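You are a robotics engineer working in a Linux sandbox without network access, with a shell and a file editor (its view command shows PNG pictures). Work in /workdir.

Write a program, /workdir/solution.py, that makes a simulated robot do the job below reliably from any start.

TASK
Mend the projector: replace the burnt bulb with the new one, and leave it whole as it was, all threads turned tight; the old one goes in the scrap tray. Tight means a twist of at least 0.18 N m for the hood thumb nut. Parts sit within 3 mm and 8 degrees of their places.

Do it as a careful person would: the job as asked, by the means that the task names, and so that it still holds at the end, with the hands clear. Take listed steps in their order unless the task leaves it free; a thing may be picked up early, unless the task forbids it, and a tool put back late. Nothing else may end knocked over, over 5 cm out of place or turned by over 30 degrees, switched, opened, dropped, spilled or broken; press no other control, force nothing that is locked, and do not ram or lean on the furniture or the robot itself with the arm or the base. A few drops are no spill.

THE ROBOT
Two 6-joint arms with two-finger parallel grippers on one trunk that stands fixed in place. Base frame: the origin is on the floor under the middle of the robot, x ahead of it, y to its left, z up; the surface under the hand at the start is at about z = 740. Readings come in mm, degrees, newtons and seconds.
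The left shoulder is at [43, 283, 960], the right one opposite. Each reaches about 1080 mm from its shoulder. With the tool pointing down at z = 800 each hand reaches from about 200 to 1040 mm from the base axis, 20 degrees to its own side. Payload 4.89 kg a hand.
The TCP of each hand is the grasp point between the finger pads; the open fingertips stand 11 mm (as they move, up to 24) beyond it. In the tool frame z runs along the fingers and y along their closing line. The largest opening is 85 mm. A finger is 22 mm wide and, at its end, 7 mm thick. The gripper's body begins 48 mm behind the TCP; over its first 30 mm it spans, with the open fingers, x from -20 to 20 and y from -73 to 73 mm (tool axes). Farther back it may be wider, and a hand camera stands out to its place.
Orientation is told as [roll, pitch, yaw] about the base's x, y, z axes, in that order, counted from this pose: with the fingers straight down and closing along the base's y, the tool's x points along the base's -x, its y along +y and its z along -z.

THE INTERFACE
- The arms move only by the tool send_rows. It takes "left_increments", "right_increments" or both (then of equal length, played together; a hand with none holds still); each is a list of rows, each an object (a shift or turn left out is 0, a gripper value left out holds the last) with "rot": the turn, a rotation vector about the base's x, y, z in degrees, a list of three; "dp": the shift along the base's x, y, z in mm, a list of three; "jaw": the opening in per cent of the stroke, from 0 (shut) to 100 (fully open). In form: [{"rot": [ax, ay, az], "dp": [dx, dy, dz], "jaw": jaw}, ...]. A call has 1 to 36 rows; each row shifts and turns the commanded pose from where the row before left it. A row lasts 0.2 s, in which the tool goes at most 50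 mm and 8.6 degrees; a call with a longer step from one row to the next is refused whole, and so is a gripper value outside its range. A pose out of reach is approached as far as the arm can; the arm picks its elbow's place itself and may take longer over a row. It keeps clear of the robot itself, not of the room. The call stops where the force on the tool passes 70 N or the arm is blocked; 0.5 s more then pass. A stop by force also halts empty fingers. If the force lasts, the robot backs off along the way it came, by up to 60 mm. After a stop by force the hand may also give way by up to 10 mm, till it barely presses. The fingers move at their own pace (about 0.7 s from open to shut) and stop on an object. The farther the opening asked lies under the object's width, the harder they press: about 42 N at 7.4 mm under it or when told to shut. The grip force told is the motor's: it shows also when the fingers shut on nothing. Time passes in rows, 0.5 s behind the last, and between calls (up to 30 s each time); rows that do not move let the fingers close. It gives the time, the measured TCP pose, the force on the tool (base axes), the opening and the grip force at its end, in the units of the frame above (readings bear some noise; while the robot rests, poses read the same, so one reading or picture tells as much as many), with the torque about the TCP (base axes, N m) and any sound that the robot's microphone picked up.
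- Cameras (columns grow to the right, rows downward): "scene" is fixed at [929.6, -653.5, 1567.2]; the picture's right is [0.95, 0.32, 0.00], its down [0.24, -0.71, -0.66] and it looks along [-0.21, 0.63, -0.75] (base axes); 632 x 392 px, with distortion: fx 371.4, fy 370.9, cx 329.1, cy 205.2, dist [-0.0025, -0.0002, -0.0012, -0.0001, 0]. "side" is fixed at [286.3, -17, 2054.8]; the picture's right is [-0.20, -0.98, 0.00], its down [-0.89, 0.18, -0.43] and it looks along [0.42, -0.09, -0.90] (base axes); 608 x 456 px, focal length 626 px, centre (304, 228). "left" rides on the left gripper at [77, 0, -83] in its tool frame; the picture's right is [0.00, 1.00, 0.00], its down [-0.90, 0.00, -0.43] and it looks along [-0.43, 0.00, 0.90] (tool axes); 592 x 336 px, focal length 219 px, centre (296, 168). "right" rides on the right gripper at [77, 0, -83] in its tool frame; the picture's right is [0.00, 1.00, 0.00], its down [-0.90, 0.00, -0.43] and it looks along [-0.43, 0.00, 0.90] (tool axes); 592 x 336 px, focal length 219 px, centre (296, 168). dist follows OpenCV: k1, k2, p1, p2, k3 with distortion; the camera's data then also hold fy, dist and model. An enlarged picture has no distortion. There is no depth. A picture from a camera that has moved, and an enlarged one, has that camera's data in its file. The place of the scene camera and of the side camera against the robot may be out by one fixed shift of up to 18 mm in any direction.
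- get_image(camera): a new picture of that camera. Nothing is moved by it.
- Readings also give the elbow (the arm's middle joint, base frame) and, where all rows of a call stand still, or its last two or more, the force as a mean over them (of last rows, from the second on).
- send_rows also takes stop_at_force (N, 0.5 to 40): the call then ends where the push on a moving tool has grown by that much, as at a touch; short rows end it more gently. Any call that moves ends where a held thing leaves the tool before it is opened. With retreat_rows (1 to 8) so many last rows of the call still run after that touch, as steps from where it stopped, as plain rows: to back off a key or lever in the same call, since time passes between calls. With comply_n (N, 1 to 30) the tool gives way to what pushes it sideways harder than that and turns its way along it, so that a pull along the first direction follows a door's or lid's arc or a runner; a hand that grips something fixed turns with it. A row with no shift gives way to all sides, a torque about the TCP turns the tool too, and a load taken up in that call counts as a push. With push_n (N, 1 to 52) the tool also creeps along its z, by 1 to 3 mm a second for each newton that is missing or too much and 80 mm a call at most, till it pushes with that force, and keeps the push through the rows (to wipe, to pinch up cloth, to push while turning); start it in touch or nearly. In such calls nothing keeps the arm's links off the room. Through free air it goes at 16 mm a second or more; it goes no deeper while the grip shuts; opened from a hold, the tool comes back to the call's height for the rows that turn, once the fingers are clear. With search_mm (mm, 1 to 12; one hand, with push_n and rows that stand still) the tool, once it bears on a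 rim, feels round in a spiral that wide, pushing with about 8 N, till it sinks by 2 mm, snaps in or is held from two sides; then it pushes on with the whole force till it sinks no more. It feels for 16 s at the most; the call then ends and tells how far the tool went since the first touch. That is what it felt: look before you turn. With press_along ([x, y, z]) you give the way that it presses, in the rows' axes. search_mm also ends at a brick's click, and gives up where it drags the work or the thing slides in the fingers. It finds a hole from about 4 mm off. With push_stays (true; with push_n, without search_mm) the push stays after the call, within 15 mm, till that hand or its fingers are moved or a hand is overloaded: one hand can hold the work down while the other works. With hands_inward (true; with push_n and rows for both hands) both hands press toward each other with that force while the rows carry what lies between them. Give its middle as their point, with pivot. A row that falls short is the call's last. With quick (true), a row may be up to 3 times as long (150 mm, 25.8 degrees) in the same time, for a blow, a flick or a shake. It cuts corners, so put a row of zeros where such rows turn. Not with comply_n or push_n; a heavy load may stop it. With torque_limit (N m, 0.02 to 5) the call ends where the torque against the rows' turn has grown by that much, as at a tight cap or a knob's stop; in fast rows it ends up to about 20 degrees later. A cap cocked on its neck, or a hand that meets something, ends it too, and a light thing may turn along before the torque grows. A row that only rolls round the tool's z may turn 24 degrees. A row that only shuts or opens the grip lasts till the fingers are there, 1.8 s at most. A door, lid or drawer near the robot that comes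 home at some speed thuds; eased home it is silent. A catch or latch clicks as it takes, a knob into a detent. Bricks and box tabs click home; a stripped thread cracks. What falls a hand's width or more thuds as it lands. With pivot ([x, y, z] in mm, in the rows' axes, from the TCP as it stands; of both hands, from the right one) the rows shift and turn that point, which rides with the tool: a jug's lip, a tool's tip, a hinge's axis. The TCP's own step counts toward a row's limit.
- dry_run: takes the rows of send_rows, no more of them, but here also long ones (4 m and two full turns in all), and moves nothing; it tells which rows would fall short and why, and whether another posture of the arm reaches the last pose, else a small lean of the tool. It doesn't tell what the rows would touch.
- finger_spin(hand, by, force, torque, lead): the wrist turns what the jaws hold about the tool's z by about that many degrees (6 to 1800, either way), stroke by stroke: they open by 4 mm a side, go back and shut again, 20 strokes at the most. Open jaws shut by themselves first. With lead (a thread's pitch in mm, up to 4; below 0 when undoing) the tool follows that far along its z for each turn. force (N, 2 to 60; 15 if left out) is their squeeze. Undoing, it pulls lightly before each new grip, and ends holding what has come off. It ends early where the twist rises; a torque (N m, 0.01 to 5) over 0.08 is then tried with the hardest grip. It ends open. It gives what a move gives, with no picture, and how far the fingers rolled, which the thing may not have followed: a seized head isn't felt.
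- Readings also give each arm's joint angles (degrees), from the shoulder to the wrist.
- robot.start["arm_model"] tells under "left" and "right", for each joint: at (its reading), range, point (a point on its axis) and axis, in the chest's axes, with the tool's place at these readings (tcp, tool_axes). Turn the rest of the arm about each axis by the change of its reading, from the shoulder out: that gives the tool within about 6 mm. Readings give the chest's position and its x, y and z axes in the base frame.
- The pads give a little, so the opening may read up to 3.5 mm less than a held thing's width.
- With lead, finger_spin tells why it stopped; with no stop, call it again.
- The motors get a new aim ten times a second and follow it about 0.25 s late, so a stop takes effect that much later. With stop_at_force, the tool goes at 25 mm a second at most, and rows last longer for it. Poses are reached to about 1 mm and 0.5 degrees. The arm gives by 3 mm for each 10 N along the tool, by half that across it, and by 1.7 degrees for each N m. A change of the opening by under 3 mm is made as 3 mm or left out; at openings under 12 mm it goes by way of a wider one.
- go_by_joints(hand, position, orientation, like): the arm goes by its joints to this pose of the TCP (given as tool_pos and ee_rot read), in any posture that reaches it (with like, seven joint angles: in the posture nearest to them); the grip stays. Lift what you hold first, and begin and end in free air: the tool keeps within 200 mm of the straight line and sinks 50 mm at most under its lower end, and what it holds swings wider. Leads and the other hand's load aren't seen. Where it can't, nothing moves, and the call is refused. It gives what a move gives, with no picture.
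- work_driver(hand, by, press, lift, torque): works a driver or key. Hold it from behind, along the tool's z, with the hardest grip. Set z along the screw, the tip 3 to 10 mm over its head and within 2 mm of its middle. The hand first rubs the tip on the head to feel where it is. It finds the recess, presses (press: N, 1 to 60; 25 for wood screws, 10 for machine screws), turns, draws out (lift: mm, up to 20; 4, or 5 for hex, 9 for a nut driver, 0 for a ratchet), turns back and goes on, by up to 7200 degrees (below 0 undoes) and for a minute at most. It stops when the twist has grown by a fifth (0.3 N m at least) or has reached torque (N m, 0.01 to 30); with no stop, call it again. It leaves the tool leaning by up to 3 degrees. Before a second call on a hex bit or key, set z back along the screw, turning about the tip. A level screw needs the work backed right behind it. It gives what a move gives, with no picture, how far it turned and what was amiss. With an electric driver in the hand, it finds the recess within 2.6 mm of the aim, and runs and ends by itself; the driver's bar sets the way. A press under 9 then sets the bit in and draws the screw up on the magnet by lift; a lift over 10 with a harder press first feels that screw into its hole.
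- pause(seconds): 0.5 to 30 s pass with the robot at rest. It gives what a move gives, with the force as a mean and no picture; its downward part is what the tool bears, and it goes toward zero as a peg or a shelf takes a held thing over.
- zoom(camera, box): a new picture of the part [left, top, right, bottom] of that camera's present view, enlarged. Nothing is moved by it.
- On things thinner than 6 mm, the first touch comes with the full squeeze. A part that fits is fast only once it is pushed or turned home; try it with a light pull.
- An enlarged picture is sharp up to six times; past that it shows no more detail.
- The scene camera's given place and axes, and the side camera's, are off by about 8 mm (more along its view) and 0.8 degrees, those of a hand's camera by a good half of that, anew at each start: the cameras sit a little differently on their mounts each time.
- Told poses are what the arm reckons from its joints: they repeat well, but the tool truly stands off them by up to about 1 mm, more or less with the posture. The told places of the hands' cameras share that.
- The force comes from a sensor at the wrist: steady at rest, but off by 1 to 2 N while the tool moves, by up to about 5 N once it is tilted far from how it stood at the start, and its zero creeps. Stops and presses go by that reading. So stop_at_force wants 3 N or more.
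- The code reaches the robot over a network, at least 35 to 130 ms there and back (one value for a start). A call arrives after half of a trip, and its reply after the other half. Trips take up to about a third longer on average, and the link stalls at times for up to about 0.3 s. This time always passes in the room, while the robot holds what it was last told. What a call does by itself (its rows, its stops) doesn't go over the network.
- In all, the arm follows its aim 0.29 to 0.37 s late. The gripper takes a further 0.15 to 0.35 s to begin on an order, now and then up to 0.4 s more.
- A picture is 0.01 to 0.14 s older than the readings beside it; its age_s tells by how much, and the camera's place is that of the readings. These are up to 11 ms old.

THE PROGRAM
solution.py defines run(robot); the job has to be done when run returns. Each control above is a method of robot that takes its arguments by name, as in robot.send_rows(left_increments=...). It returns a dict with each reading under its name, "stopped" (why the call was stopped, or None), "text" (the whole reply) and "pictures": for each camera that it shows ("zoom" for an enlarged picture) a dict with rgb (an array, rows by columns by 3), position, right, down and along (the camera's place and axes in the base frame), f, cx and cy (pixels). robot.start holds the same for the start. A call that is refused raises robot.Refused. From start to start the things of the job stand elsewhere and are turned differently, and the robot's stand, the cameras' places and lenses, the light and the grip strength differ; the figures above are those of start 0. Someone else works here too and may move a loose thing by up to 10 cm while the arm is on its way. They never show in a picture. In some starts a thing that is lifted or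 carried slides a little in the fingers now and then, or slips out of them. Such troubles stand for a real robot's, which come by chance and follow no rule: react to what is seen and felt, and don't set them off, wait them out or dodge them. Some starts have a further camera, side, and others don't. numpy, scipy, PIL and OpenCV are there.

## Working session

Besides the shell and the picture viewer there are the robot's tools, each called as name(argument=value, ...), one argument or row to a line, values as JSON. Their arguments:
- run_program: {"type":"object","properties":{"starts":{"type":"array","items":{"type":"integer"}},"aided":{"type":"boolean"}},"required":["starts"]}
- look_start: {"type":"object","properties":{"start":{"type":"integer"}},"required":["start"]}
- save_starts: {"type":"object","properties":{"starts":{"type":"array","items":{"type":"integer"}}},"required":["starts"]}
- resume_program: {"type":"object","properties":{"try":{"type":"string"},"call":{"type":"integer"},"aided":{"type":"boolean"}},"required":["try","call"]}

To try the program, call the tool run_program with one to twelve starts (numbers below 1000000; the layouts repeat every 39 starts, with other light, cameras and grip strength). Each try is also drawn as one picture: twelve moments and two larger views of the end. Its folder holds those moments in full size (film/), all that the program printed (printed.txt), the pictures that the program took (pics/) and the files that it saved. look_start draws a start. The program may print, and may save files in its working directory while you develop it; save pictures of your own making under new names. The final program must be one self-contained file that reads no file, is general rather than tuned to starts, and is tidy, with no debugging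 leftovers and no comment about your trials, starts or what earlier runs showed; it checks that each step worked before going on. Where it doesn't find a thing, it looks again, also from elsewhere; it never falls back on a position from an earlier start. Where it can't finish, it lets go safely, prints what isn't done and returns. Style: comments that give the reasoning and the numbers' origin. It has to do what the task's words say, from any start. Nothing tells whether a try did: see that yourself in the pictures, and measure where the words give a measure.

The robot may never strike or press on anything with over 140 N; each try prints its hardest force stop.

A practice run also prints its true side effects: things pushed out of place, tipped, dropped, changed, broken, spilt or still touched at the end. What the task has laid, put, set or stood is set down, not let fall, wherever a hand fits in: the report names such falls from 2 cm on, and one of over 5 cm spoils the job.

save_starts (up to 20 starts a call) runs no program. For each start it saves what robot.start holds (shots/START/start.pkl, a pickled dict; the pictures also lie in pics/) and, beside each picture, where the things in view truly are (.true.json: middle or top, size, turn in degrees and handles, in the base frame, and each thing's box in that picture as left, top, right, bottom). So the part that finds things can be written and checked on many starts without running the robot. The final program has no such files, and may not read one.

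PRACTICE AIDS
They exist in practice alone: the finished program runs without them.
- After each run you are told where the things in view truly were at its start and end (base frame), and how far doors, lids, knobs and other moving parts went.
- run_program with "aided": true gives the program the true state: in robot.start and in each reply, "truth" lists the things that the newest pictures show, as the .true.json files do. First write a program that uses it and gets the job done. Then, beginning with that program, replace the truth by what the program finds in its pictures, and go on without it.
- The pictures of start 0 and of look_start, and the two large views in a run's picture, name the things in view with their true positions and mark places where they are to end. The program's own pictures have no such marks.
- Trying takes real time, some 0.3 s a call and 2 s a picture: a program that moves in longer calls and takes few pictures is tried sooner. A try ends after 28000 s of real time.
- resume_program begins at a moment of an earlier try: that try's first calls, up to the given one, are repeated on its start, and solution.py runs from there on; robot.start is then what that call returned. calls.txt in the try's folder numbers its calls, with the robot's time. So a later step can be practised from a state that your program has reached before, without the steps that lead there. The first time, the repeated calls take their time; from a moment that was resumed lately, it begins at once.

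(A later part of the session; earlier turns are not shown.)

```bash
cd /workdir/dev; cat src/30_vision.py src/40_arm.py
```

```text
# ------------------------------------------------------------------------------
# Seeing.  A shape is first sought on a grid of poses, by its colours and edges,
# and then fitted to the picture's edges to a fraction of a pixel.
# ------------------------------------------------------------------------------

WAYS, LEVELS = 8, 5  # directions of edges told apart; halvings of the picture
FAINT = 0.008  # least step of sqrt(brightness) per pixel that is an edge: twice the wood's grain


class View:
    """A picture of a hand camera, with the poses of that hand and of the camera."""

    def __init__(self, picture, hand, mount, gap, white):
        self.hand, self.gap, self.camera = hand, gap, hand @ mount
        self.focal = picture["f"]
        self.centre = np.array([picture["cx"], picture["cy"]]) - 0.5  # told from the pixel's corner
        self.rgb = cv2.GaussianBlur(picture["rgb"].astype("f4"), (0, 0), 1.0) + 2
        self.tones = np.sqrt(self.rgb / 255)  # edges between dark faces count, too
        self.colours = colour_maps(self.rgb / white)
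        self.edge_maps = None
        covered = np.zeros(self.rgb.shape[:2], np.uint8)
        for corners in gripper_blocks(gap):
            pixels = self.project(put(hand, corners))[0].clip(-9000, 9000)
            cv2.fillConvexPoly(covered, cv2.convexHull(pixels.astype(np.int32)), 1)
        self.covered = cv2.dilate(covered, np.ones((7, 7))) > 0

    def project(self, points):
        local = (points - place(self.camera)) @ self.camera[:3, :3]
        depth = local[..., 2].clip(min=1)
        return self.centre + self.focal * local[..., :2] / depth[..., None], depth

    def pixels(self, points):
        """Row and column of each point, and whether it shows past the gripper."""
        u, v = np.moveaxis(np.rint(self.project(points)[0]).astype(int), -1, 0)
        row, column = v.clip(2, self.rgb.shape[0] - 3), u.clip(2, self.rgb.shape[1] - 3)
        between_pads = abs((points - place(self.hand)) @ self.hand[:3, 1]) < self.gap / 2 - 0.5
        return row, column, (row == v) & (column == u) & (between_pads | ~self.covered[row, column])

    def normals(self, points, tangents):
        at, depth = self.project(points)
        along = self.project(points + 0.1 * tangents)[0] - at
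        return at, along[..., ::-1] * [-1, 1] / (norm(along, axis=-1, keepdims=True) + 1e-9), depth

    def edges(self):
        """For each level, direction and pixel: how surely such an edge runs within 1.5 x 2^level pixels."""
        if self.edge_maps is None:
            self.edge_maps = np.zeros((LEVELS, WAYS) + self.covered.shape, np.uint8)
            for level in range(LEVELS):
                small = cv2.resize(self.tones, None, fx=0.5 ** level, fy=0.5 ** level, interpolation=cv2.INTER_AREA)
                gx, gy = cv2.Sobel(small, -1, 1, 0) / 8, cv2.Sobel(small, -1, 0, 1) / 8
                xx, xy, yy = (gx * gx).sum(2), (gx * gy).sum(2), (gy * gy).sum(2) + 1e-12
                for way in range(WAYS):
                    c, s = float(np.cos(way * np.pi / WAYS)), float(np.sin(way * np.pi / WAYS))
                    share = (c * c * xx + 2 * c * s * xy + s * s * yy) / (xx + yy)
                    sure = 255 * np.square(np.square(share)) * (xx + yy) / (xx + yy + 2 * FAINT ** 2)
                    sure = cv2.dilate(sure.astype(np.uint8), np.ones((3, 3)))
                    self.edge_maps[level, way] = cv2.resize(sure, self.covered.shape[::-1])
        return self.edge_maps

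    def snap(self, at, normals, reach):
        """Distance in pixels along each normal to the best edge nearby; nan where there is none."""
        steps = around(reach + 2, 1.0)
        profile = 0
        for aside in (-1.5, 0, 1.5):
            where = (at + aside * normals[:, ::-1] * [1, -1])[:, None] + steps[:, None] * normals[:, None]
            profile += cv2.remap(self.tones, where.astype("f4"), None, cv2.INTER_LINEAR,
                                 borderMode=cv2.BORDER_REPLICATE) / 3
        slope = norm(profile[:, 2:] - profile[:, :-2], axis=2) / 2
        before, here, after, steps = slope[:, :-2], slope[:, 1:-1], slope[:, 2:], steps[2:-2]
        peaks = (here > before) & (here >= after) & (here > FAINT)
        best = (peaks * np.sqrt(here) * np.exp(-(steps / reach) ** 2)).argmax(1)
        tops = steps + 0.5 * (before - after) / np.minimum(before - 2 * here + after, -1e-9)
        return np.where(peaks.any(1), tops[np.arange(len(at)), best], np.nan)


class Sight:
    """One shape in one view; `others` are the (shape, pose) of things that may hide it."""

    def __init__(self, view, shape, others=()):
        self.view, self.shape, self.others = view, shape, others
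        self.eye = place(view.camera)[None]

    def showing(self, points):
        row, column, shown = self.view.pixels(points)
        for shape, pose in self.others:
            shown &= ~shape.hides(put(inv(pose), points), put(inv(pose), self.eye), grown=-0.9)
        return row, column, shown

    def outline(self, poses):
        points, tangents, facing = self.shape.outline(put(inv(poses), self.eye))
        return put(poses, points), put(poses, tangents) - place(poses)[..., None, :], facing

    @staticmethod
    def mean(values, shown, facing):
        """Mean over what shows; it is marked down where that is under half of the thing."""
        shown = shown & facing
        return (values * shown).sum(-1) / np.maximum(shown.sum(-1), 0.5 * facing.sum(-1) + 1e-9)

    def quick_score(self, poses):
        """The colours alone, with no heed to what is hidden: a cheap first sieve."""
        row, column, _ = self.view.pixels(put(poses, self.shape.spots[:, :3]))
        return self.view.colours[self.shape.spots[:, 3].astype(int), row, column].mean(-1)

    def colour_score(self, poses):
        spots, colour = self.shape.spots[:, :3], self.shape.spots[:, 3].astype(int)
        row, column, shown = self.showing(put(poses, spots))
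        facing = ~self.shape.hides(spots, put(inv(poses), self.eye))
        return self.mean(self.view.colours[colour, row, column], shown, facing)

    def edge_score(self, poses, step):
        points, tangents, facing = self.outline(poses)
        row, column, shown = self.showing(points)
        _, normals, depth = self.view.normals(points, tangents)
        way = np.rint(bearing(normals) * WAYS / 180).astype(int) % WAYS
        level = np.rint(np.log2(step * self.view.focal / depth / 2.5)).clip(0, LEVELS - 1).astype(int)
        return self.mean(self.view.edges()[level, way, row, column] / 255, shown, facing)

    def matches(self, pose, reach):
        """Outline points that show (own frame), the edges found for them, their normals, the share found."""
        points, tangents, facing = self.outline(pose)
        shown = facing & self.showing(points)[2]
        at, normals, depth = self.view.normals(points, tangents)
        scale = self.view.focal / np.median(depth)
        off = self.view.snap(at, normals, np.clip(reach * scale, 2, 40))
        good = shown & np.isfinite(off)
        share = self.mean(abs(off) < max(1.0, self.shape.slack * scale), shown, facing)
        return put(inv(pose), points[good]), (at + off[:, None] * normals)[good], normals[good], share


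def search(sights, poses_of, values, spacing, keep):
    """The best few distinct poses_of(values), each refined between the rows of values, and their scores."""
    def scores(rate):
        return np.concatenate([np.mean([rate(sight, poses_of(part)) for sight in sights], 0)
                               for part in np.array_split(values, len(values) // 500 + 1)])

    def both(sight, poses):
        return sight.edge_score(poses, step) + 0.7 * sight.colour_score(poses)

    step, apart = sights[0].shape.step, 2.1 * spacing + 1e-6
    if len(values) > 1000:
        values = values[np.argsort(-scores(Sight.quick_score))[:1000]]
    for count in (4 * keep, 2 * keep, keep, keep):
        ranked, best = np.c_[values, scores(both)], []
        while len(ranked) and len(best) < count:
            best.append(ranked[ranked[:, -1].argmax()])
            ranked = ranked[(abs(ranked - best[-1])[:, :-1] > apart).any(1)]
        best, step, spacing = np.array(best), step / 2, spacing / 2
        values = np.vstack(best[:, None, :-1] + grid(*[around(s, s) if s else [0] for s in spacing]))
    return poses_of(best[:, :-1]), best[:, -1]


Found = collections.namedtuple("Found", "pose edges colours")  # with the shares of both that agree


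def fit(sights, pose, pivot, leeway):
    """Fits a pose to the edges.  It may shift along and turn about the axes of pivot by about leeway."""
    start, stiffness, change = inv(pivot) @ pose, (np.array(leeway) + 1e-4) ** -2, np.zeros(6)

    def moved(by):
        return pivot @ shift(by[..., :3]) @ turn(by[..., 3:]) @ start

    for reach in sights[0].shape.step * np.array([0.25, 0.12, 0.05, 0.03]):
        matches = [sight.matches(moved(change), reach) for sight in sights]
        for _ in range(3):
            trials = moved(change + 1e-3 * np.vstack([np.zeros(6), np.eye(6)]))
            misses = np.hstack([((sight.view.project(put(trials, own))[0] - found) * normals).sum(-1)
                                for sight, (own, found, normals, _) in zip(sights, matches)])
            slopes = (misses[1:] - misses[0]) / 1e-3
            weighted = slopes / (1 + (misses[0] / 0.7) ** 2)  # an edge a pixel off is likely another one
            change -= np.linalg.solve(weighted @ slopes.T + np.diag(stiffness),
                                      weighted @ misses[0] + change * stiffness)
    pose = moved(change)
    return Found(pose, np.mean([sight.matches(pose, sight.shape.slack)[3] for sight in sights]),
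                 np.mean([sight.colour_score(pose) for sight in sights]))


def locate(sights, pose, pivot, reach, keep=3):
    """The best fit within reach of a pose: three shifts along and three turns about the axes of pivot."""
    spacing = sights[0].shape.spacing()
    spacing *= np.array(reach) > spacing / 2
    values = grid(*[around(r, s) if s else [0] for r, s in zip(reach, spacing)])
    start = inv(pivot) @ pose
    guesses, _ = search(sights, lambda by: pivot @ shift(by[:, :3]) @ turn(by[:, 3:]) @ start, values, spacing, keep)
    return max((fit(sights, guess, guess @ inv(start), reach) for guess in guesses),
               key=lambda found: found.edges + 0.5 * found.colours)


def true_mount(views, told):
    """The camera's pose on the hand, from views (in the tool's frame) of its own fingers; None if unsure."""
    for view in views:
        view.covered[:] = False
    sights = [Sight(view, finger_shape(view.gap)) for view in views]
    # A mount is out by some 5 mm, and by more along the view, which is nearly the tool's z.
    guesses, _ = search(sights, shift, grid(around(13, 1.5), around(9, 1.5), around(21, 1.5)), np.full(3, 1.5), 8)
    found = max((fit(sights, pose, told, (5, 5, 8, 0.4, 0.4, 0.4)) for pose in guesses), key=lambda f: f.edges)
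    return inv(found.pose) @ told if found.edges > 0.85 else None


# ------------------------------------------------------------------------------
# One arm: its reach, its moves and its camera.
# ------------------------------------------------------------------------------

class Setback(Exception):
    """Something did not go as meant; the step can be taken up again."""


# Lengths from robot.start["arm_model"]: TCP to wrist, the wrist's offsets along and across the arm.
TOOL_LENGTH, WRIST_AHEAD, WRIST_ASIDE, FOREARM_ASIDE = 242, 100, 134, 127
STRETCH = 813  # upper arm and forearm are 425 + 392 mm; they are never quite straightened
ROLL = 166  # the last joint ends at 175 degrees either way
SQUEEZE = 9  # the grip has its full force from 7.4 mm under a thing's width
PLAY = 10  # the jaws open this much wider than the thing between them


class Arm:
    def __init__(self, robot, name):
        self.robot, self.name = robot, name
        self.base = np.add(robot.start["chest position"], robot.start["arm_model"][name]["point"][0])
        self.side = np.sign(self.base[1])
        self.read(robot.start)
        self.aim = self.pose  # the commanded pose, on which the rows build
        self.load = self.grip = None  # the thing held, and the tool's pose in that thing's frame
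        picture, camera = robot.start["pictures"][name], np.eye(4)
        camera[:3] = np.transpose([picture[key] for key in ("right", "down", "along", "position")])
        camera[:3, :3] = Rotation.from_matrix(camera[:3, :3]).as_matrix()
        self.mount = self.told_mount = inv(self.pose) @ camera
        self.focal, self.frame = picture["f"], np.array(picture["rgb"].shape[1::-1])
        self.white = np.ones(3, "f4")

    def read(self, reply):
        def own(key):
            return reply.get(self.name + "_" + key)

        roll, pitch, yaw = own("ee_rot")
        self.pose = shift(own("tool_pos")) @ turn(Z, yaw) @ turn(Y, pitch) @ turn(X, roll) @ DOWN
        self.gap = own("finger_gap")
        self.force = np.array(own("wrist_force") if own("mean force") is None else own("mean force"))
        self.torque = np.array(own("wrist_torque"))
        self.stopped, self.heard = reply.get("stopped") or "", str(reply.get("heard"))

    # -- reach

    def posture(self, poses):
        """Heading of the arm, angle of its last joint, the two wrist housings, and the reach to spare."""
        wrist = place(poses) - TOOL_LENGTH * axis_of(poses) - self.base
        heading = bearing(wrist) + self.side * np.degrees(
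            np.arcsin(WRIST_ASIDE / norm(wrist[..., :2], axis=-1).clip(min=WRIST_ASIDE)))
        across = turn(Z, heading)[..., :3, 1]
        ahead = np.cross(axis_of(poses), across)
        bend = norm(ahead, axis=-1)  # 0 where the wrist's joints line up and would flip
        ahead /= bend[..., None] + 1e-9
        roll = np.degrees(np.arctan2(-(ahead * poses[..., :3, 1]).sum(-1), -(ahead * poses[..., :3, 0]).sum(-1)))
        joint = wrist - WRIST_AHEAD * ahead
        stretch = norm(joint + self.side * WRIST_ASIDE * across, axis=-1)
        housings = self.base + np.stack([joint, joint + self.side * FOREARM_ASIDE * across], -2)
        sound = (abs(roll) < ROLL) & (bend > 0.55) & (stretch > 230)
        return heading, roll, housings, np.where(sound, STRETCH - stretch, -100)

    def spare(self, poses):
        return self.posture(poses)[3]

    def drawn_in(self, pose):
        """The pose, brought towards the arm's base as far as it takes to reach it."""
        poses = shift(np.arange(0, 600, 10)[:, None] * turn(Z, bearing(self.base - place(pose)))[:3, 0]) @ pose
        return poses[np.argmax(self.spare(poses) > 0)]

    def path(self, start, end, step):
        """Poses a row apart on the straight way; the hand turns the way round that its last joint allows."""
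        ends = np.array([start, end])
        leans = swing(-Z, axis_of(ends))
        yaws = bearing(-(inv(leans) @ ends)[:, :3, 0])
        leans = Rotation.from_matrix(leans[:, :3, :3]).as_rotvec(degrees=True)
        heading, roll = self.posture(ends)[:2]
        yaws = heading + roll + wrap(yaws - heading - roll)
        a, b = np.c_[place(ends), leans, yaws]
        count = int(np.ceil(max(norm((b - a)[:3]) / step, (norm((b - a)[3:6]) + abs(b - a)[6]) / 8.3, 1)))
        between = np.linspace(a, b, count + 1)[1:]
        return shift(between[:, :3]) @ turn(between[:, 3:6]) @ turn(Z, between[:, 6]) @ DOWN

    # -- moves

    def follow(self, poses=(), gap=None, still=2, **stops):
        """Sets the jaws, then goes through the poses; True if one of the given stops ended the move.

        The still rows at the end let the arm settle and give a mean of the force.
        """
        poses = [self.aim, *poses]
        rows = [] if gap is None else [{"jaw": float(np.clip(gap / 0.85, 0, 100))}]
        rows += [{"dp": (place(b) - place(a)).tolist(), "rot": rotation_between(a, b).tolist()}
                 for a, b in zip(poses, poses[1:])] + [{}] * still
        for part in np.array_split(rows, (len(rows) + 35) // 36):
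            self.read(self.robot.send_rows(**{self.name + "_increments": list(part)}, **stops))
            if self.stopped:
                break
        # A reading is up to 1 mm off the commanded pose, so it only nudges the reckoning of it,
        # except where the robot has taken the measured pose as its new command.
        miss, twist = place(self.pose) - place(poses[-1]), rotation_between(poses[-1], self.pose)
        pressed = norm(self.force) > 6
        astray = not pressed and (norm(miss) > 4 or norm(twist) > 3)
        trust = 1 if self.stopped or astray or "push_n" in stops else 0 if pressed else 0.25
        self.aim = shift(trust * miss) @ about(place(poses[-1]), turn(trust * twist)) @ poses[-1]
        if self.load and ("left the tool" in self.stopped or self.gap < self.load.width - SQUEEZE + 2):
            thing, self.load = self.load, None
            thing.pose, thing.lost_at = None, place(self.pose)
            self.read(self.robot.pause(seconds=3))  # it may roll for a while
            raise Setback(f"the {thing.name} slipped out of the fingers")
        if self.load:
            self.load.pose = self.pose @ inv(self.grip)
        if self.stopped and not stops:
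            raise Setback(f"the {self.name} arm met something")
        return bool(self.stopped)

    def move(self, pose, step=40, **options):
        return self.follow(self.path(self.aim, pose, step), **options)

    def rise(self, by, step=10, **options):
        return self.move(shift(by * Z) @ self.aim, step, **options)

    def spin(self, point, degrees, rise=0.0, pace=23.0, **options):
        """Turns the hand about the upright line through a point; only a plain roll may go fast."""
        if angle_between(axis_of(self.aim), -Z) > 3 or norm((place(self.aim) - point)[:2]) > 2:
            pace = min(pace, 8.3)
        share = np.linspace(0, 1, int(abs(degrees) // pace) + 2)[1:]
        return self.follow(shift(rise * share[:, None] * Z) @ about(point, turn(Z, degrees * share)) @ self.aim,
                           **options)

    # -- pictures

    def picture(self, points=None, margin=0):
        """The whole picture, or an enlarged one of points (tool's frame) with a margin in mm round them."""
        if points is not None:
            local = put(inv(self.mount), points)
            scale = self.focal / local[:, 2:].clip(min=20)
            low, high = ((local[:, :2] - margin) * scale).min(0), ((local[:, :2] + margin) * scale).max(0)
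            size = self.frame * np.clip(((high - low) / self.frame).max(), 1 / 6, 1)  # sharp up to six times
            if size[0] < 0.9 * self.frame[0]:
                corner = np.clip((self.frame + low + high - size) / 2, 0, self.frame - size).astype(int)
                box = np.r_[corner, corner + size.astype(int)].tolist()
                return self.robot.zoom(camera=self.name, box=box)["pictures"]["zoom"]
        return self.robot.get_image(camera=self.name)["pictures"][self.name]

    def view(self, points=None, margin=0):
        picture = self.picture(None if points is None else put(inv(self.pose), points), margin)
        return View(picture, self.pose, self.mount, self.gap, self.white)

    def calibrate(self):
        """Finds how the camera truly sits, from the fingers at three openings; True if that worked."""
        views = []
        for gap, sides in ((45, [(-1, 1)]), (10, [(-1, 1)]), (85, [(-1,), (1,)])):
            self.follow(gap=gap)
            edges = finger_shape(self.gap).edges[:, :3]
            for side in sides:
                picture = self.picture(edges[np.isin(np.sign(edges[:, 1]), side)], 4 if views else 14)
                views.append(View(picture, np.eye(4), self.told_mount, self.gap, self.white))
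            mount = true_mount(views, self.told_mount)
            if mount is not None:
                self.mount = mount
        return mount is not None
```

```bash
cd /workdir/dev; cat src/50_bench.py
```

```text
# ------------------------------------------------------------------------------
# The bench: where things are, how they are found, and how a hand gets about.
# ------------------------------------------------------------------------------

MARGIN = 14  # kept from everything on the way: rough poses and the arm's lag come to about 8 mm
CELL = 10  # of the map of the table
IDLE_HAND = Shape(0)
IDLE_HAND.solid((-120, -90, -310), (120, 90, 25))


class Bench:
    def __init__(self, robot):
        self.arms = [Arm(robot, "left"), Arm(robot, "right")]  # later the one nearer the projector is first
        self.table = 740.0  # as the task gives it; measured once the projector is found
        self.cells = grid(np.arange(200, 1400, CELL), np.arange(-1000, 1001, CELL), [self.table])
        self.bare = self.inland = None  # per cell: mm to anything but bare wood, and to the table's edge
        self.projector = Thing("projector", projector_shape(), STUD_TIP, spins=1)
        self.leaflet = Thing("leaflet", leaflet_shape(), 297, tilts=(LEAFLET_LEAN,), spins=1)
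        self.tray = Thing("scrap tray", tray_shape(), 26, spins=2)
        # Grips near the axis are for the work on the projector.  Slanting ones serve to stand a thing
        # up or lay it down; with them the fingertips stay 2 mm or more off the table either way.
        nut_grips = [(0, 12, 8.7), (6, 12, 8), (20, 13, 7), (45, 15, 6), (90, 12, 9), (135, 5, 6), (180, 6, 3)]
        self.nuts = [Thing("thumb nut", nut_shape(), 18, 26, (0, 180, 90), 25.6, nut_grips,
                           seat=(*stud, HOOD_PLATE), lift=24) for stud in STUDS]
        self.hood = Thing("hood", hood_shape(), 115, 94, (0, 90), 36,
                          [(0, 104, 7), (7, 104, 6.5), (14, 104, 6), (45, 108, 7)],
                          spins=2, seat=HOOD_FOOT * Z, lift=STUD_TIP - HOOD_FOOT + 13)
        self.chimney = Thing("chimney", chimney_shape(), 80, 43.4, (0, 90, 180), 43.4,
                             [(0, 70, 12), (8, 70, 12), (16, 70, 12), (45, 55, 14), (60, 50, 14), (90, 45, 14),
                              (135, 25, 14), (180, 10, 12)], seat=DECK * Z, lift=80)
        bulb_grips = [(0, 48, 12), (8, 48, 12), (16, 48, 12), (30, 40, 3.5), (45, 38, 4.5), (60, 36, 6),
                      (90, 34, 9.5), (120, 34, 6), (135, 34, 4.5)]
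        self.old_bulb, self.new_bulb = [
            Thing(name, bulb_shape(glass, cap), 68, 25, (90, 0), 25, bulb_grips, seat=DECK * Z, lift=24)
            for name, glass, cap in (("burnt bulb", "soot", "soot"), ("new bulb", "grey", "blue"))]
        self.parts = [self.old_bulb, self.new_bulb, self.chimney, self.hood, *self.nuts]
        self.things = [self.projector, self.leaflet, self.tray, *self.parts]

    def others(self, *but):
        return [(thing.shape, thing.pose) for thing in self.things if thing.pose is not None and thing not in but]

    def seat_of(self, part):
        return self.projector.pose @ part.seat

    def seated(self, part, height=13):
        """Whether the part is on its seat, or at most `height` over it."""
        if part.pose is None or part.seat is None or self.projector.pose is None:
            return False
        off = place(part.pose) - place(self.seat_of(part))
        return norm(off[:2]) < 4 and -3 < off[2] < height and part.tilt() < 9

    # -- getting about

    def clearance(self, arm, poses, gap, but=None, now=False):
        """The hand's least distance from the table and the things; `now` heeds its load and the other hand."""
        balls, obstacles = gripper_balls(gap), self.others(but, arm.load)
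        if now:
            obstacles += [(IDLE_HAND, other.aim) for other in self.arms if other is not arm]
        if now and arm.load:
            balls = np.vstack([balls, np.pad(put(inv(arm.grip), arm.load.skin), ((0, 0), (0, 1)))])
        points = np.concatenate([put(poses, balls[:, :3]), arm.posture(poses)[2]], -2)
        room = points[..., 2] - self.table
        for shape, pose in obstacles:
            room = np.minimum(room, shape.distance(put(inv(pose), points)))
        return (room - np.r_[balls[:, 3], 62, 62]).min(-1)

    def route(self, arm, goal):
        """Corners of the lowest free way: up, across and down.  What slips then has least far to fall."""
        ends = np.array([arm.aim, goal])
        tight = self.clearance(arm, ends, arm.gap, now=True)
        for rise in (0, 10, 20, 35, 50, 70, 90, 120, 150, 190, 240, 300):
            level = place(ends)[:, 2].max() + rise
            corners = [arm.aim, *[arm.drawn_in(shift((level - end[2, 3]) * Z) @ end) for end in ends], goal]
            poses = np.concatenate([arm.path(a, b, 12) for a, b in zip(corners, corners[1:])])
            # Where the way begins or ends in a tight place, it need only widen from there.
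            need = (tight + 0.08 * norm(place(poses)[:, None, :2] - place(ends)[:, :2], axis=-1)).min(1)
            if (arm.spare(poses) > -2).all() and (self.clearance(arm, poses, arm.gap, now=True)
                                                  > need.clip(max=MARGIN) - 2).all():
                return corners[1:]
        raise Setback(f"the {arm.name} hand has no free way")

    def travel(self, arm, goal):
        for corner in self.route(arm, goal):
            if norm(place(corner) - place(arm.aim)) > 1 or norm(rotation_between(arm.aim, corner)) > 1:
                arm.move(corner, 30 if arm.load else 45)

    def park(self, arm):
        """Beside the work and above everything on the table."""
        pose = shift((arm.base[0] + 330, arm.side * 560, self.table + 330)) @ DOWN
        if norm(place(pose) - place(arm.aim)) > 5:
            self.travel(arm, pose)

    def call_in(self, arm):
        """Only one hand is at work at a time."""
        for other in self.arms:
            if other is not arm:
                self.park(other)

    def awkwardness(self, arm, poses, gap, but=None, least=1.0):
        """A cost of each pose: leaning, rolled or stretched far, or near things; inf where it can't be had."""
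        _, roll, _, spare = arm.posture(poses)
        lean = angle_between(axis_of(poses), -Z)
        cost = lean / 10 + abs(roll) / 90 + (25 - spare).clip(min=0) / 20
        good = (spare > 0) & (lean < 63)
        room = np.zeros(cost.shape)
        room[good] = self.clearance(arm, poses[good], gap, but) if good.any() else 0
        return np.where(good & (room > least), cost + (MARGIN - room).clip(min=0) / 5, np.inf)

    def vantage(self, arm, point, distance, wanted, but=None):
        """Takes the hand to where it points at `point` from a distance and sees most of the wanted points."""
        self.call_in(arm)
        if not arm.load and arm.gap < 80 and self.clearance(arm, arm.aim, 85) > 3:
            arm.follow(gap=85, still=0)
        outward = turn(Z, bearing(point - arm.base))[:3, 1]
        lean, yaw, more = grid((0, 10, 20, 32, 45), np.arange(0, 360, 30), (0, 60)).T
        poses = shift(point) @ turn(outward, -lean) @ turn(Z, yaw) @ DOWN @ shift(-(distance + more[:, None]) * Z)
        eyes = place(poses @ arm.mount)[:, None]
        hidden = np.zeros((len(poses), len(wanted)), bool)
        for shape, pose in self.others(but, arm.load):
            hidden |= shape.hides(put(inv(pose), wanted), put(inv(pose), eyes))
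        cost = (self.awkwardness(arm, poses, arm.gap, least=MARGIN) + 10 * hidden.mean(1) + more / 30
                + abs(arm.posture(poses)[1] - arm.posture(arm.aim)[1]) / 200)
        if np.isinf(cost.min()):
            raise Setback(f"the {arm.name} hand cannot get a view")
        self.travel(arm, poses[cost.argmin()])

    def nearest_arm(self, point):
        return min(self.arms, key=lambda arm: norm(arm.base - point))

    # -- finding things

    def lookouts(self, yaws=(0,)):
        """Poses from which the hands' cameras take in the whole table between them."""
        return [(arm, shift((arm.base[0] + ahead, arm.side * 270, self.table + 410))
                 @ turn(Z, arm.side * (yaw - 1.5 * lean)) @ turn(Y, -lean) @ DOWN)
                for yaw in yaws for ahead, lean in ((620, 14), (390, 0)) for arm in self.arms]

    def map_table(self):
        """Sets each camera's colours by the table, and maps where the table is bare."""
        votes = np.zeros(len(self.cells))
        for index, (arm, pose) in enumerate(self.lookouts()):
            self.travel(arm, pose)
            view = arm.view()
            if index < len(self.arms):  # from the outer lookouts, the picture's upper half is nearly all table
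                arm.white = (np.median(view.rgb[20:150, 150:-150], axis=(0, 1)) / WOOD).astype("f4")
            row, column, shown = view.pixels(self.cells)
            votes += shown * (colour_maps(view.rgb / arm.white)[0, row, column] - 0.45)
        bare = (votes > 0).astype(np.uint8).reshape(len(np.unique(self.cells[:, 0])), -1)
        bare = cv2.morphologyEx(bare, cv2.MORPH_CLOSE, np.ones((3, 3)))  # over seams and knots
        bare = cv2.morphologyEx(bare, cv2.MORPH_OPEN, np.ones((7, 7)))  # without laths and rails
        count, labels, stats, _ = cv2.connectedComponentsWithStats(bare)
        if count < 2:
            raise Setback("the table was not found")
        bare = (labels == 1 + stats[1:, cv2.CC_STAT_AREA].argmax()).astype(np.uint8)
        top = cv2.fillConvexPoly(bare.copy(), cv2.convexHull(cv2.findNonZero(bare)), 1)
        self.bare, self.inland = [CELL * cv2.distanceTransform(np.pad(mask, 1), cv2.DIST_L2, 5)[1:-1, 1:-1].ravel()
                                  for mask in (bare, top)]

    def calibrate(self, arm):
        """Calibrates a camera with bare wood behind the fingers, which lies some 150 mm ahead of the hand."""
        self.call_in(arm)
        near = abs(norm((self.cells - arm.base)[:, :2], axis=1) - 620) < 120
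        spot = self.cells[np.argmax(near * self.bare.clip(max=200) - 0.05 * abs(self.cells[:, 1] - arm.base[1] / 2))]
        for yaw in bearing(spot - arm.base) + np.array([0, 50, -50]):
            self.travel(arm, shift(spot) @ turn(Z, yaw) @ shift((-150, 0, 170)) @ DOWN)
            if arm.calibrate():
                return
        raise Setback(f"the {arm.name} camera does not make out its fingers")

    def sight(self, view, thing):
        if thing is self.projector and (self.hood.pose is None or self.seated(self.hood)):
            return Sight(view, closed_projector_shape(), self.others(thing, self.hood))
        # The chimney's glass hides nothing.
        return Sight(view, thing.shape, self.others(thing, *[self.chimney] * (thing.seat is None)))

    def inspect(self, arm, thing, reach=15, height=0):
        """Looks for a thing close to where it is believed to be, and takes over the pose found."""
        sights = [self.sight(arm.view(put(thing.pose, thing.skin), reach + 3), thing)]
        pivot = shift(thing.centre()) @ turn(Z, bearing(axis_of(thing.pose)))
        yaw = 0 if thing.round and abs(thing.tilt() - 90) > 70 else min(20, np.degrees(reach / thing.radius))
        found = locate(sights, thing.pose, pivot, (reach, reach, height, 0, 0, yaw))
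        if found.edges < 0.6 and found.colours > 0.3 and thing in self.parts:  # it may lean on something, or sit askew
            askew = locate(sights, thing.pose, pivot, (reach, reach, 8, 12 * (thing.tilt() < 20), 12, yaw))
            found = askew if askew.edges > 0.75 else found
        if found.edges < 0.55 or found.colours < 0.35:
            return False
        thing.pose = found.pose
        return True

    def floors(self, points, but):
        """The height of whatever is uppermost at each point of the table."""
        floor = np.full(len(points), self.table)
        for shape, pose in self.others(but, self.leaflet):
            for middle, half, _ in shape.solids * bool(axis_of(pose)[2] > 0.99):
                over = (abs(put(inv(pose), points) - middle)[:, :2] < half[:2]).all(1)
                floor[over] = np.maximum(floor[over], pose[2, 3] + middle[2] + half[2])
        return floor

    def guesses(self, view, thing):
        """Likely poses of a thing anywhere on the table in a view, the best first."""
        sight, step = self.sight(view, thing), thing.shape.step
        within = np.arange(-CELL / 2, CELL / 2, CELL / max(1, round(CELL / step)))
        points = np.vstack(self.cells[self.inland > 0.3 * thing.radius][:, None] + grid(within, within, [0]))
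        points[:, 2] = self.floors(points, thing) if thing in self.parts else self.table
        from_anything = cv2.distanceTransform((view.colours[0] > 0.5).astype(np.uint8), cv2.DIST_L2, 3)
        results = []
        for rest in thing.rests:
            middles = points + place(rest @ thing.middle)
            row, column, shown = view.pixels(middles)
            shown &= from_anything[row, column] * view.project(middles)[1] / view.focal < min(0.6 * thing.radius, 20)
            shown[shown] = sight.showing(middles[shown])[2]
            turning = 0 if thing.round and abs(rest[2, 2]) > 0.9 else thing.shape.spacing()[5]
            yaws = np.arange(0, 360, turning or 360)
            values = np.c_[np.repeat(points[shown], len(yaws), 0), np.tile(yaws, shown.sum())]
            if len(values):
                results += zip(*search([sight], lambda by: shift(by[:, :3]) @ turn(Z, by[:, 3]) @ rest,
                                       values, np.array([step, step, 0, turning]), 2))
        return [pose for pose, score in sorted(results, key=lambda result: -result[1])[:3] if score > 0.75]

    def spot(self, arm, view, thing):
        """Tries the guesses that a view gives, each in an enlarged picture."""
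        for thing.pose in self.guesses(view, thing):
            if self.inspect(arm, thing, 2 * thing.shape.step):
                return
        thing.pose = None

    def seek(self, *things):
        """Finds the things whose place is not known: near where one was lost, then all over the table."""
        stations = self.lookouts((0, 90, -90))
        if things[0].lost_at is not None:
            above = shift((*things[0].lost_at[:2], self.table + 300))
            arm = self.nearest_arm(things[0].lost_at)
            stations = [(arm, arm.drawn_in(above @ turn(Z, yaw) @ DOWN)) for yaw in (0, 100, -100)] + stations
        for arm, pose in stations:
            if all(thing.pose is not None for thing in things):
                return
            if abs(pose[1, 3]) < 260 or min(abs(other.aim[1, 3]) for other in self.arms) < 260:
                self.call_in(arm)
            self.travel(arm, pose)
            if not arm.load and arm.gap < 80:
                arm.follow(gap=85)
            view = arm.view()
            for thing in things:
                if thing.pose is None:
                    self.spot(arm, view, thing)
        missing = [thing.name for thing in things if thing.pose is None and thing is not self.leaflet]
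        if missing:
            raise Setback("not found: " + ", ".join(missing))

    def lose(self, thing):
        thing.lost_at, thing.pose = thing.centre(), None
        return Setback(f"the {thing.name} is not where it was")

    def gauge(self):
        """Fixes the projector's pose by its two studs, or the nuts on them; what sits on it goes along."""
        arm, body = self.arms[0], self.projector
        riders = [(part, inv(body.pose) @ part.pose) for part in self.parts if self.seated(part)]

        def carry_riders():
            for part, pose in riders:
                part.pose = body.pose @ pose

        def look_from_above():
            tips = put(body.pose, np.c_[STUDS, [STUD_TIP + 8] * 2])
            self.vantage(arm, tips.mean(0), 70, tips)

        look_from_above()
        if not self.inspect(arm, body):
            former, body.pose = body.pose, None
            for part, _ in riders:
                part.pose = None
            try:
                self.seek(body)
            finally:
                body.pose = former if body.pose is None else body.pose
                carry_riders()
            raise Setback("the projector is not where it was")
        carry_riders()
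        ends = []
        for nut in self.nuts:
            shape, pose = (nut.shape, nut.pose) if self.seated(nut) else (stud_shape(), self.seat_of(nut))
            sights = [Sight(arm.view(put(pose, shape.edges[:, :3]), 10), shape)]
            found = locate(sights, pose, shift(place(pose)), (5, 5, 0, 0, 0, 0))
            if found.edges < 0.5 or found.colours < 0.4:
                raise Setback("a stud was not made out")
            ends.append(place(found.pose)[:2])
        if abs(norm(ends[1] - ends[0]) - norm(STUDS[1] - STUDS[0])) > 1.5:
            raise Setback("the studs were not made out well")
        body.pose = (shift((*np.mean(ends, 0), self.table))
                     @ turn(Z, bearing(ends[1] - ends[0]) - bearing(STUDS[1] - STUDS[0])))
        carry_riders()

    def survey(self):
        self.map_table()
        for arm in self.arms:
            self.calibrate(arm)
        self.seek(self.projector, self.leaflet, self.tray)
        self.arms.sort(key=lambda arm: norm(arm.base - self.projector.centre()))
        for part in self.parts:
            part.pose = None if part is self.new_bulb else self.seat_of(part)
        self.seek(self.new_bulb)
        # The hood's size in a close picture tells its height, and so the table's.
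        self.vantage(self.arms[0], self.hood.centre() + 60 * Z, 70, np.array([nut.centre() + 10 * Z for nut in self.nuts]))
        if not self.inspect(self.arms[0], self.hood, height=16):
            raise Setback("the hood was not made out")
        rise = self.hood.pose[2, 3] - HOOD_FOOT - self.table
        self.table += rise
        self.cells[:, 2] = self.table
        for thing in self.things:
            if thing.pose is not None:
                thing.pose = self.seat_of(thing) if thing is self.hood else shift(rise * Z) @ thing.pose
        self.gauge()
```

```bash
cd /workdir/dev; cat src/60_hands.py src/70_job.py
```

```text
# ------------------------------------------------------------------------------
# Taking a part up and setting it down.
# ------------------------------------------------------------------------------

HOVER = 20  # a part is carried this high over the table
TOUCH = 3.5  # N; the force reading is off by up to 2 N while the tool moves


class Hands(Bench):
    @staticmethod
    def standoff(part):
        """The step back along the fingers from which the camera sees the part above the fingertips."""
        return shift(-(46 + 0.35 * part.radius) * Z)

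    def grip_cost(self, arm, part, poses, lift):
        """The cost of hand poses at a part, with the way there and the lift from there."""
        gap, back = part.width + PLAY, self.standoff(part)
        cost = self.awkwardness(arm, poses, gap, part)
        for nearby in (poses @ back, poses @ shift(place(back) / 3), shift(lift * Z) @ poses):
            good = np.isfinite(cost)
            cost[good] += 0.2 * self.awkwardness(arm, nearby[good], gap, part) if good.any() else 0
        return cost

    def lift_for(self, part):
        return part.lift if self.seated(part) else HOVER

    def plan(self, part, targets, mounting=False):
        """The easiest (arm, grip, target) that brings the part to one of the targets in one go, or None.

        As the part looks the same at all its spins, each end of the move has its own choice of them.
        """
        grips, best, choice = part.grips, np.inf, None
        holders, arms = [arm for arm in self.arms if arm.load is part], self.arms
        if mounting or self.seated(part):
            grips, arms = grips[angle_between(axis_of(grips), -Z) < 17], arms[:1]
        targets = np.vstack(targets[:, None] @ part.spins)
        for arm in holders or arms:
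            for grip in [arm.grip] if holders else grips:
                first = (np.zeros(1) if holders else
                         self.grip_cost(arm, part, part.pose @ part.spins @ grip, self.lift_for(part)))
                # Seen end on, a part's tilt in the fingers can't be told.
                first += 3 * (abs(angle_between(place(grip @ arm.mount) - place(part.middle), Z) - 90) > 70)
                if first.min() < best:
                    total = first.min() + self.grip_cost(arm, part, targets @ grip, part.lift if mounting else HOVER)
                    if total.min() < best:
                        spin = part.spins[first.argmin()]
                        best, choice = total.min(), (arm, spin @ grip, targets[total.argmin()] @ inv(spin))
        return choice

    def take(self, arm, part, grip):
        """Looks at the part, grips it, frees it and lifts it."""
        if arm.load is part:
            return
        back = self.standoff(part)
        self.call_in(arm)
        self.travel(arm, part.pose @ grip @ back)
        arm.follow(gap=part.width + PLAY)
        if not self.inspect(arm, part):
            raise self.lose(part)
        goal, centre = part.pose @ grip, part.centre()
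        if arm.spare(np.array([goal, goal @ back])).min() < -2 or self.clearance(arm, goal, arm.gap, part) < 0:
            raise Setback(f"the {part.name} needs another grip")
        arm.move(goal @ back, still=0)
        if arm.move(goal, 5, stop_at_force=5):
            arm.rise(1)
        # It may have been moved even now, so it is looked at once more between the open fingers.
        if (norm(place(arm.pose) - place(goal)) > 3 or not self.inspect(arm, part, 4)
                or norm(part.centre() - centre) > 2.5):
            arm.move(goal @ back, 15)
            raise Setback(f"the {part.name} is not between the fingers")
        lift = self.lift_for(part)
        top = arm.aim[2, 3] + lift
        self.free(arm, part, grip)
        if arm.rise(top - arm.aim[2, 3], 5, stop_at_force=15):
            arm.rise(-lift, 3, stop_at_force=20)
            self.release(arm)
            raise Setback(f"the {part.name} is caught")
        self.measure_grip(arm)

    def free(self, arm, part, grip):
        """Takes hold of a part that lies between the open fingers."""
        self.shut(arm, part)
        arm.load, arm.grip = part, inv(part.pose) @ arm.pose

    def shut(self, arm, part):
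        arm.follow(gap=part.width - SQUEEZE)
        if not -4 < arm.gap - part.width < 2.5:  # the pads give by up to 3.5 mm
            self.back_off(arm, part)
            raise Setback(f"the fingers did not close on the {part.name}")

    def back_off(self, arm, part):
        arm.follow(gap=part.width + PLAY)
        arm.move(arm.drawn_in(arm.aim @ self.standoff(part)), 12)

    def release(self, arm):
        part, arm.load = arm.load, None
        self.back_off(arm, part)

    def measure_grip(self, arm):
        """Sees how the part sits in the fingers: between flat pads it can slide, and tip about their line."""
        part = arm.load
        sights = [Sight(arm.view(put(part.pose, part.skin), 10), part.shape)]
        pads = arm.pose @ shift((fingertip(part.width) - 8) * Z)
        slid = locate(sights, part.pose, pads, (6, 1.4, 9, 0, 0, 0))
        tipped = locate(sights, part.pose, pads, (9, 1.4, 12, 1, 20, 1), keep=5)
        found = tipped if tipped.edges > slid.edges + 0.1 else slid
        if found.edges > 0.5:
            part.pose, arm.grip = found.pose, inv(found.pose) @ arm.pose

    def carry(self, arm, target, height):
        """Brings the held part over the target, and lines it up by how it then sits in the fingers."""
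        self.travel(arm, shift(height * Z) @ target @ arm.grip)
        self.measure_grip(arm)
        poses = shift(np.outer((0, height), Z)) @ target @ arm.grip
        if arm.spare(poses).min() < -2:
            raise Setback(f"the {arm.load.name} has slid too far in the fingers")
        arm.move(poses[1])

    @staticmethod
    def lower(arm, target, slow):
        """Lowers the held part till it touches, gently over the last `slow` mm; gives its height over the target."""
        if (arm.load.pose[2, 3] < target[2, 3] + slow + 2
                or not arm.move(shift(slow * Z) @ target @ arm.grip, 4, stop_at_force=TOUCH + 1)):
            arm.move(shift(-5 * Z) @ target @ arm.grip, 1.2, stop_at_force=TOUCH)
        return arm.load.pose[2, 3] - target[2, 3]

    def set_down(self, arm, target, height=HOVER):
        part = arm.load
        self.carry(arm, target, height)
        if self.lower(arm, target, 8) > 7:
            arm.rise(height)
            raise Setback(f"the {part.name} came down on something")
        self.release(arm)
        part.pose = target
        if not self.inspect(arm, part):
            raise self.lose(part)

    def free_spots(self, part, arms):
        """A few places on bare wood, clear of things and of the edge, that these arms reach well; nearest first."""
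        good = (self.bare > 0.7 * part.radius + 20) & (self.inland > part.radius + 110)
        for arm in arms:
            good &= abs(norm((self.cells - arm.base)[:, :2], axis=1) - 610) < 170
        for shape, pose in self.others(part):
            good &= shape.distance(put(inv(pose), self.cells + 20 * Z)) > part.radius + 75
        spots = self.cells[good]
        for _ in range(6):
            if len(spots):
                spot = spots[norm(spots - part.centre(), axis=1).argmin()]
                spots = spots[norm(spots - spot, axis=1) > 70]
                yield spot

    def set_aside(self, part, also=None):
        """Stands a part on the table for the working arm (and the arm `also`), or gets it a step nearer to that.

        A grip at 45 degrees to the axis allows a quarter turn.  What cannot be stood up at once is laid
        with its top towards the working arm, from where it can be; or at least brought closer.
        """
        spots = list(self.free_spots(part, {self.arms[0], also or self.arms[0]}))
        for rest in sorted(part.rests, key=lambda rest: -rest[2, 2]):
            for spot in spots:
                spread = 30 if abs(rest[2, 2]) < 0.5 else 0 if part.round else 90
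                yaws = around(spread, 15) + bearing(self.arms[0].base - spot)
                plan = self.plan(part, shift(spot) @ turn(Z, yaws) @ rest)
                if plan:
                    arm, grip, target = plan
                    self.take(arm, part, grip)
                    return self.set_down(arm, target)
        raise Setback(f"no hand can get at the {part.name}")


# ------------------------------------------------------------------------------
# The repair.
# ------------------------------------------------------------------------------

PITCH, THREAD = 1.0, 7.0  # a nut rises 1 mm a turn and lies loose on its stud 7 mm over the hood
TIGHT = 0.27  # N m: half as much again as the 0.18 asked, and short of where the pads slip on the nut
PRESS = 52  # N: push fits go home under 45 N at most


class Repair(Hands):
    def __init__(self, robot):
        super().__init__(robot)
        self.finished = set()  # parts seen and felt to be where they are to end

    def lose(self, thing):
        self.finished.discard(thing)
        return super().lose(thing)

    # -- thumb nuts

    def room_to_spin(self, arm, nut, way):
        """How far the hand can turn about the nut, anticlockwise from above (way 1) or clockwise (-1)."""
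        angles = way * np.arange(10, 330, 4)
        poses = about(place(nut.pose), turn(Z, angles)) @ arm.aim
        good = (arm.spare(shift(3 * Z) @ poses) > 0) & (self.clearance(arm, poses, nut.width + PLAY, nut) > -1)
        count = np.cumprod(good).sum()
        return angles[count - 1] if count else 0

    def fresh_grip(self, arm, nut, grip, way):
        """Opens, centres on the nut, winds the wrist back and shuts; gives the open hand's force and twist."""
        yaw = bearing((arm.aim @ inv(grip))[:3, 0])
        arm.move(shift(place(nut.pose)) @ turn(Z, yaw) @ grip, gap=nut.width + PLAY, still=0)
        arm.spin(place(nut.pose), self.room_to_spin(arm, nut, -way))
        unloaded = arm.force[2], arm.torque[2]
        self.shut(arm, nut)
        return unloaded

    def stroke(self, arm, nut, way, **options):
        """Turns the gripped nut as far as the wrist goes, following its thread; gives the turns made."""
        degrees, height = self.room_to_spin(arm, nut, way), self.height(nut)
        rise = np.clip(height + PITCH * degrees / 360, 0, THREAD) - height
        arm.spin(place(nut.pose), degrees, rise, **options)
        nut.pose = shift(rise * Z) @ nut.pose
        return max(abs(degrees), 30) / 360

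    def height(self, part):
        return part.pose[2, 3] - self.seat_of(part)[2, 3]

    def unscrew(self, arm, nut, grip):
        turns = 0
        while turns < 2.5 * THREAD / PITCH:
            weight, _ = self.fresh_grip(arm, nut, grip, 1)
            turns += self.stroke(arm, nut, 1, still=0)
            if self.height(nut) > THREAD - 2.5:
                # Pulled up by 3 mm, a nut that is still on its thread holds the hand back with 6 N or more.
                held = inv(shift(place(nut.pose)) @ turn(Z, bearing((arm.pose @ inv(grip))[:3, 0]))) @ arm.pose
                arm.rise(3)
                if arm.force[2] > weight - 3.5:
                    arm.load, arm.grip = nut, held
                    return
                arm.rise(-3, still=0)
        self.back_off(arm, nut)
        raise Setback("a thumb nut does not come off")

    def screw_on(self, arm, nut, grip):
        """Runs the nut down its stud, on whose tip it has been set, and tightens it; True if it got tight."""
        arm.load, nut.pose = None, shift(THREAD * Z) @ self.seat_of(nut)
        turns, zero, twist = 0, 0.0, 0.0
        while turns < 1.8 * THREAD / PITCH:
            # A light push makes the thread catch in the first turn.
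            turns += self.stroke(arm, nut, -1, pace=11.5, torque_limit=0.2, **({"push_n": 4} if turns < 1 else {}))
            if "torque" in arm.stopped:
                break
            _, zero = self.fresh_grip(arm, nut, grip, -1)
        else:
            return False
        # Only a reading at rest can be trusted, so the last of the turn is made in small steps.
        for _ in range(60):
            if not self.room_to_spin(arm, nut, -1):
                _, zero = self.fresh_grip(arm, nut, grip, -1)
            arm.spin(place(nut.pose), -2)
            twist = max(twist, arm.torque[2] - zero)
            if twist > TIGHT:
                break
        print(f"A thumb nut is turned to {twist:.2f} N m.")
        return twist > 0.22  # the 0.18 asked, and the reading's noise

    # -- bulbs

    def pull_out(self, arm):
        """Pulls the held bulb out of the socket's catch, about 3 N harder with each step."""
        start, weight = arm.pose, arm.force[2]
        for _ in range(18):
            arm.rise(1.5)
            risen = arm.pose[2, 3] - start[2, 3]
            if "pop" in arm.heard or risen > 3 and arm.force[2] > weight - 3:
                return
            if risen > 4:
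                break
        arm.move(start, 3)
        self.release(arm)
        raise Setback("the bulb does not come out")

    def press_home(self, arm):
        """Presses the held bulb down, about 4 N harder with each step; True once it is heard to snap in."""
        start, weight, snapped = arm.aim, arm.force[2], False
        while not snapped and arm.force[2] - weight < PRESS and start[2, 3] - arm.pose[2, 3] < 12:
            arm.rise(-2)
            snapped = "snap" in arm.heard or "click" in arm.heard
        arm.move(shift((arm.pose[2, 3] - start[2, 3] - 0.5) * Z) @ start, 3)
        return snapped

    def free(self, arm, part, grip):
        seated = self.seated(part)
        if seated and part in self.nuts:
            return self.unscrew(arm, part, grip)
        super().free(arm, part, grip)
        if seated and part in (self.old_bulb, self.new_bulb):
            self.pull_out(arm)

    def look_at_tray(self, arm):
        self.vantage(arm, self.tray.centre(), 130, put(self.tray.pose, self.tray.shape.edges[::6, :3]), self.tray)
        if not self.inspect(arm, self.tray, 20):
            self.lose(self.tray)
            self.seek(self.tray)

    def in_tray(self):
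        inside = put(inv(self.tray.pose) @ self.old_bulb.pose, self.old_bulb.skin)
        return (abs(inside).max(0) < (65, 55, TRAY_FLOOR + 32)).all()

    def scrap(self, bulb):
        """Lays the burnt bulb in the tray, by way of the table where one grip or one arm won't do."""
        def plan():
            return self.plan(bulb, self.tray.pose @ shift(TRAY_FLOOR * Z) @ bulb.spins @ bulb.rests[0])

        if not self.in_tray():
            choice = plan()
            if not choice:
                return self.set_aside(bulb, also=self.nearest_arm(self.tray.centre()))
            arm, grip, _ = choice
            self.take(arm, bulb, grip)
            self.look_at_tray(arm)
            choice = plan()
            if not choice:
                raise Setback("the tray needs another grip")
            self.call_in(arm)
            self.set_down(arm, choice[2], 40)
            if not self.inspect(arm, self.tray):
                self.look_at_tray(arm)
        if self.in_tray():
            self.finished.add(bulb)

    # -- putting it together

    def insert(self, arm, target):
        """Lowers the held part onto its seat; where it lands on a rim instead, tries a little to each side."""
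        part = arm.load
        for offset in [0 * X, 0 * X, *(1.6 * turn(Z, np.arange(0, 360, 90))[:, :3, 0])]:
            arm.move(shift(offset + self.height(part) * Z) @ target @ arm.grip)
            # Rims and stud tips stop a part 9 mm or more over its seat, a nut 12 mm.
            if self.lower(arm, shift(offset) @ target, 18) < (THREAD + 2.7 if part in self.nuts else 4):
                return
            arm.rise(6)
            self.measure_grip(arm)
        arm.rise(part.lift - self.height(part))
        raise Setback(f"the {part.name} does not go onto its seat")

    def check_seated(self, arm, part):
        """Looks at a part from where the hand is; the task allows it 3 mm and 8 degrees."""
        if not self.inspect(arm, part, 6, height=10):
            raise self.lose(part)
        if norm(place(part.pose) - place(self.seat_of(part))) > 2.6 or part.tilt() > 6:
            self.finished.discard(part)
            raise Setback(f"the {part.name} does not sit right")
        part.pose = shift(-self.height(part) * Z) @ part.pose

    def mount(self, part):
        def plan():
            return self.plan(part, self.seat_of(part)[None], mounting=True)

        if any(arm.load for arm in self.arms) or not plan():
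            return self.set_aside(part)
        self.gauge()
        beneath = self.parts[self.parts.index(part) - 1]
        if beneath is not self.old_bulb:
            self.check_seated(self.arms[0], beneath)
        choice = plan()
        if not choice:
            raise Setback(f"the {part.name}'s seat is out of reach")
        arm, grip, target = choice
        self.take(arm, part, grip)
        self.carry(arm, target, part.lift)
        if part in self.nuts:  # wound back first, so that the first stroke is a long one
            back = self.room_to_spin(arm, part, 1)
            arm.spin(place(target), back)
            target = target @ turn(Z, back)
        self.insert(arm, target)
        fast = (self.screw_on(arm, part, grip) if part in self.nuts
                else self.press_home(arm) if part is self.new_bulb else True)
        arm.load = None
        self.back_off(arm, part)
        self.check_seated(arm, part)
        if not fast:
            raise Setback(f"the {part.name} is not fast")
        self.finished.add(part)

    def advance(self):
        """Makes the next move, chosen from where things now are, so that a mishap needs no plan of its own."""
        if self.bare is None:
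            return self.survey()
        lost = [thing for thing in (self.tray, *self.parts) if thing.pose is None]
        if lost:
            return self.seek(*lost)
        part = next(part for part in self.parts if part not in self.finished)
        for outer in self.parts[:self.parts.index(part):-1]:
            aloft = put(outer.pose, outer.skin)[:, 2].min() > self.table + 8
            if any(arm.load is outer for arm in self.arms) or aloft and not (part in self.nuts and self.seated(outer)):
                self.finished.discard(outer)
                return self.set_aside(outer)
        return self.scrap(part) if part is self.old_bulb else self.mount(part)

    def work(self):
        setbacks = 0
        for _ in range(50):  # about 15 moves when all goes well
            try:
                if len(self.finished) == len(self.parts):
                    return
                self.advance()
                setbacks = 0
            except (Setback, self.arms[0].robot.Refused) as trouble:
                print(f"Setback: {trouble}.")
                setbacks += 1
                if setbacks == 6:
                    return

    def withdraw(self):
        """Puts down whatever is still held and takes both hands clear."""
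        for arm in sorted(self.arms, key=lambda arm: abs(arm.aim[1, 3])):
            try:
                if arm.load:
                    self.set_aside(arm.load)
            except (Setback, arm.robot.Refused) as trouble:
                print(f"Setback: {trouble}.")
            try:
                if arm.load:
                    arm.rise(self.table - arm.aim[2, 3], 3, stop_at_force=TOUCH + 1)
                    self.release(arm)
                self.park(arm)
            except (Setback, arm.robot.Refused) as trouble:
                print(f"The {arm.name} hand stays where it is: {trouble}.")


def run(robot):
    repair = Repair(robot)
    repair.work()
    repair.withdraw()
    left = [part.name for part in repair.parts if part not in repair.finished]
    print("Not done, not in its final place: " + ", ".join(left) + "." if left else "The projector is mended.")
```

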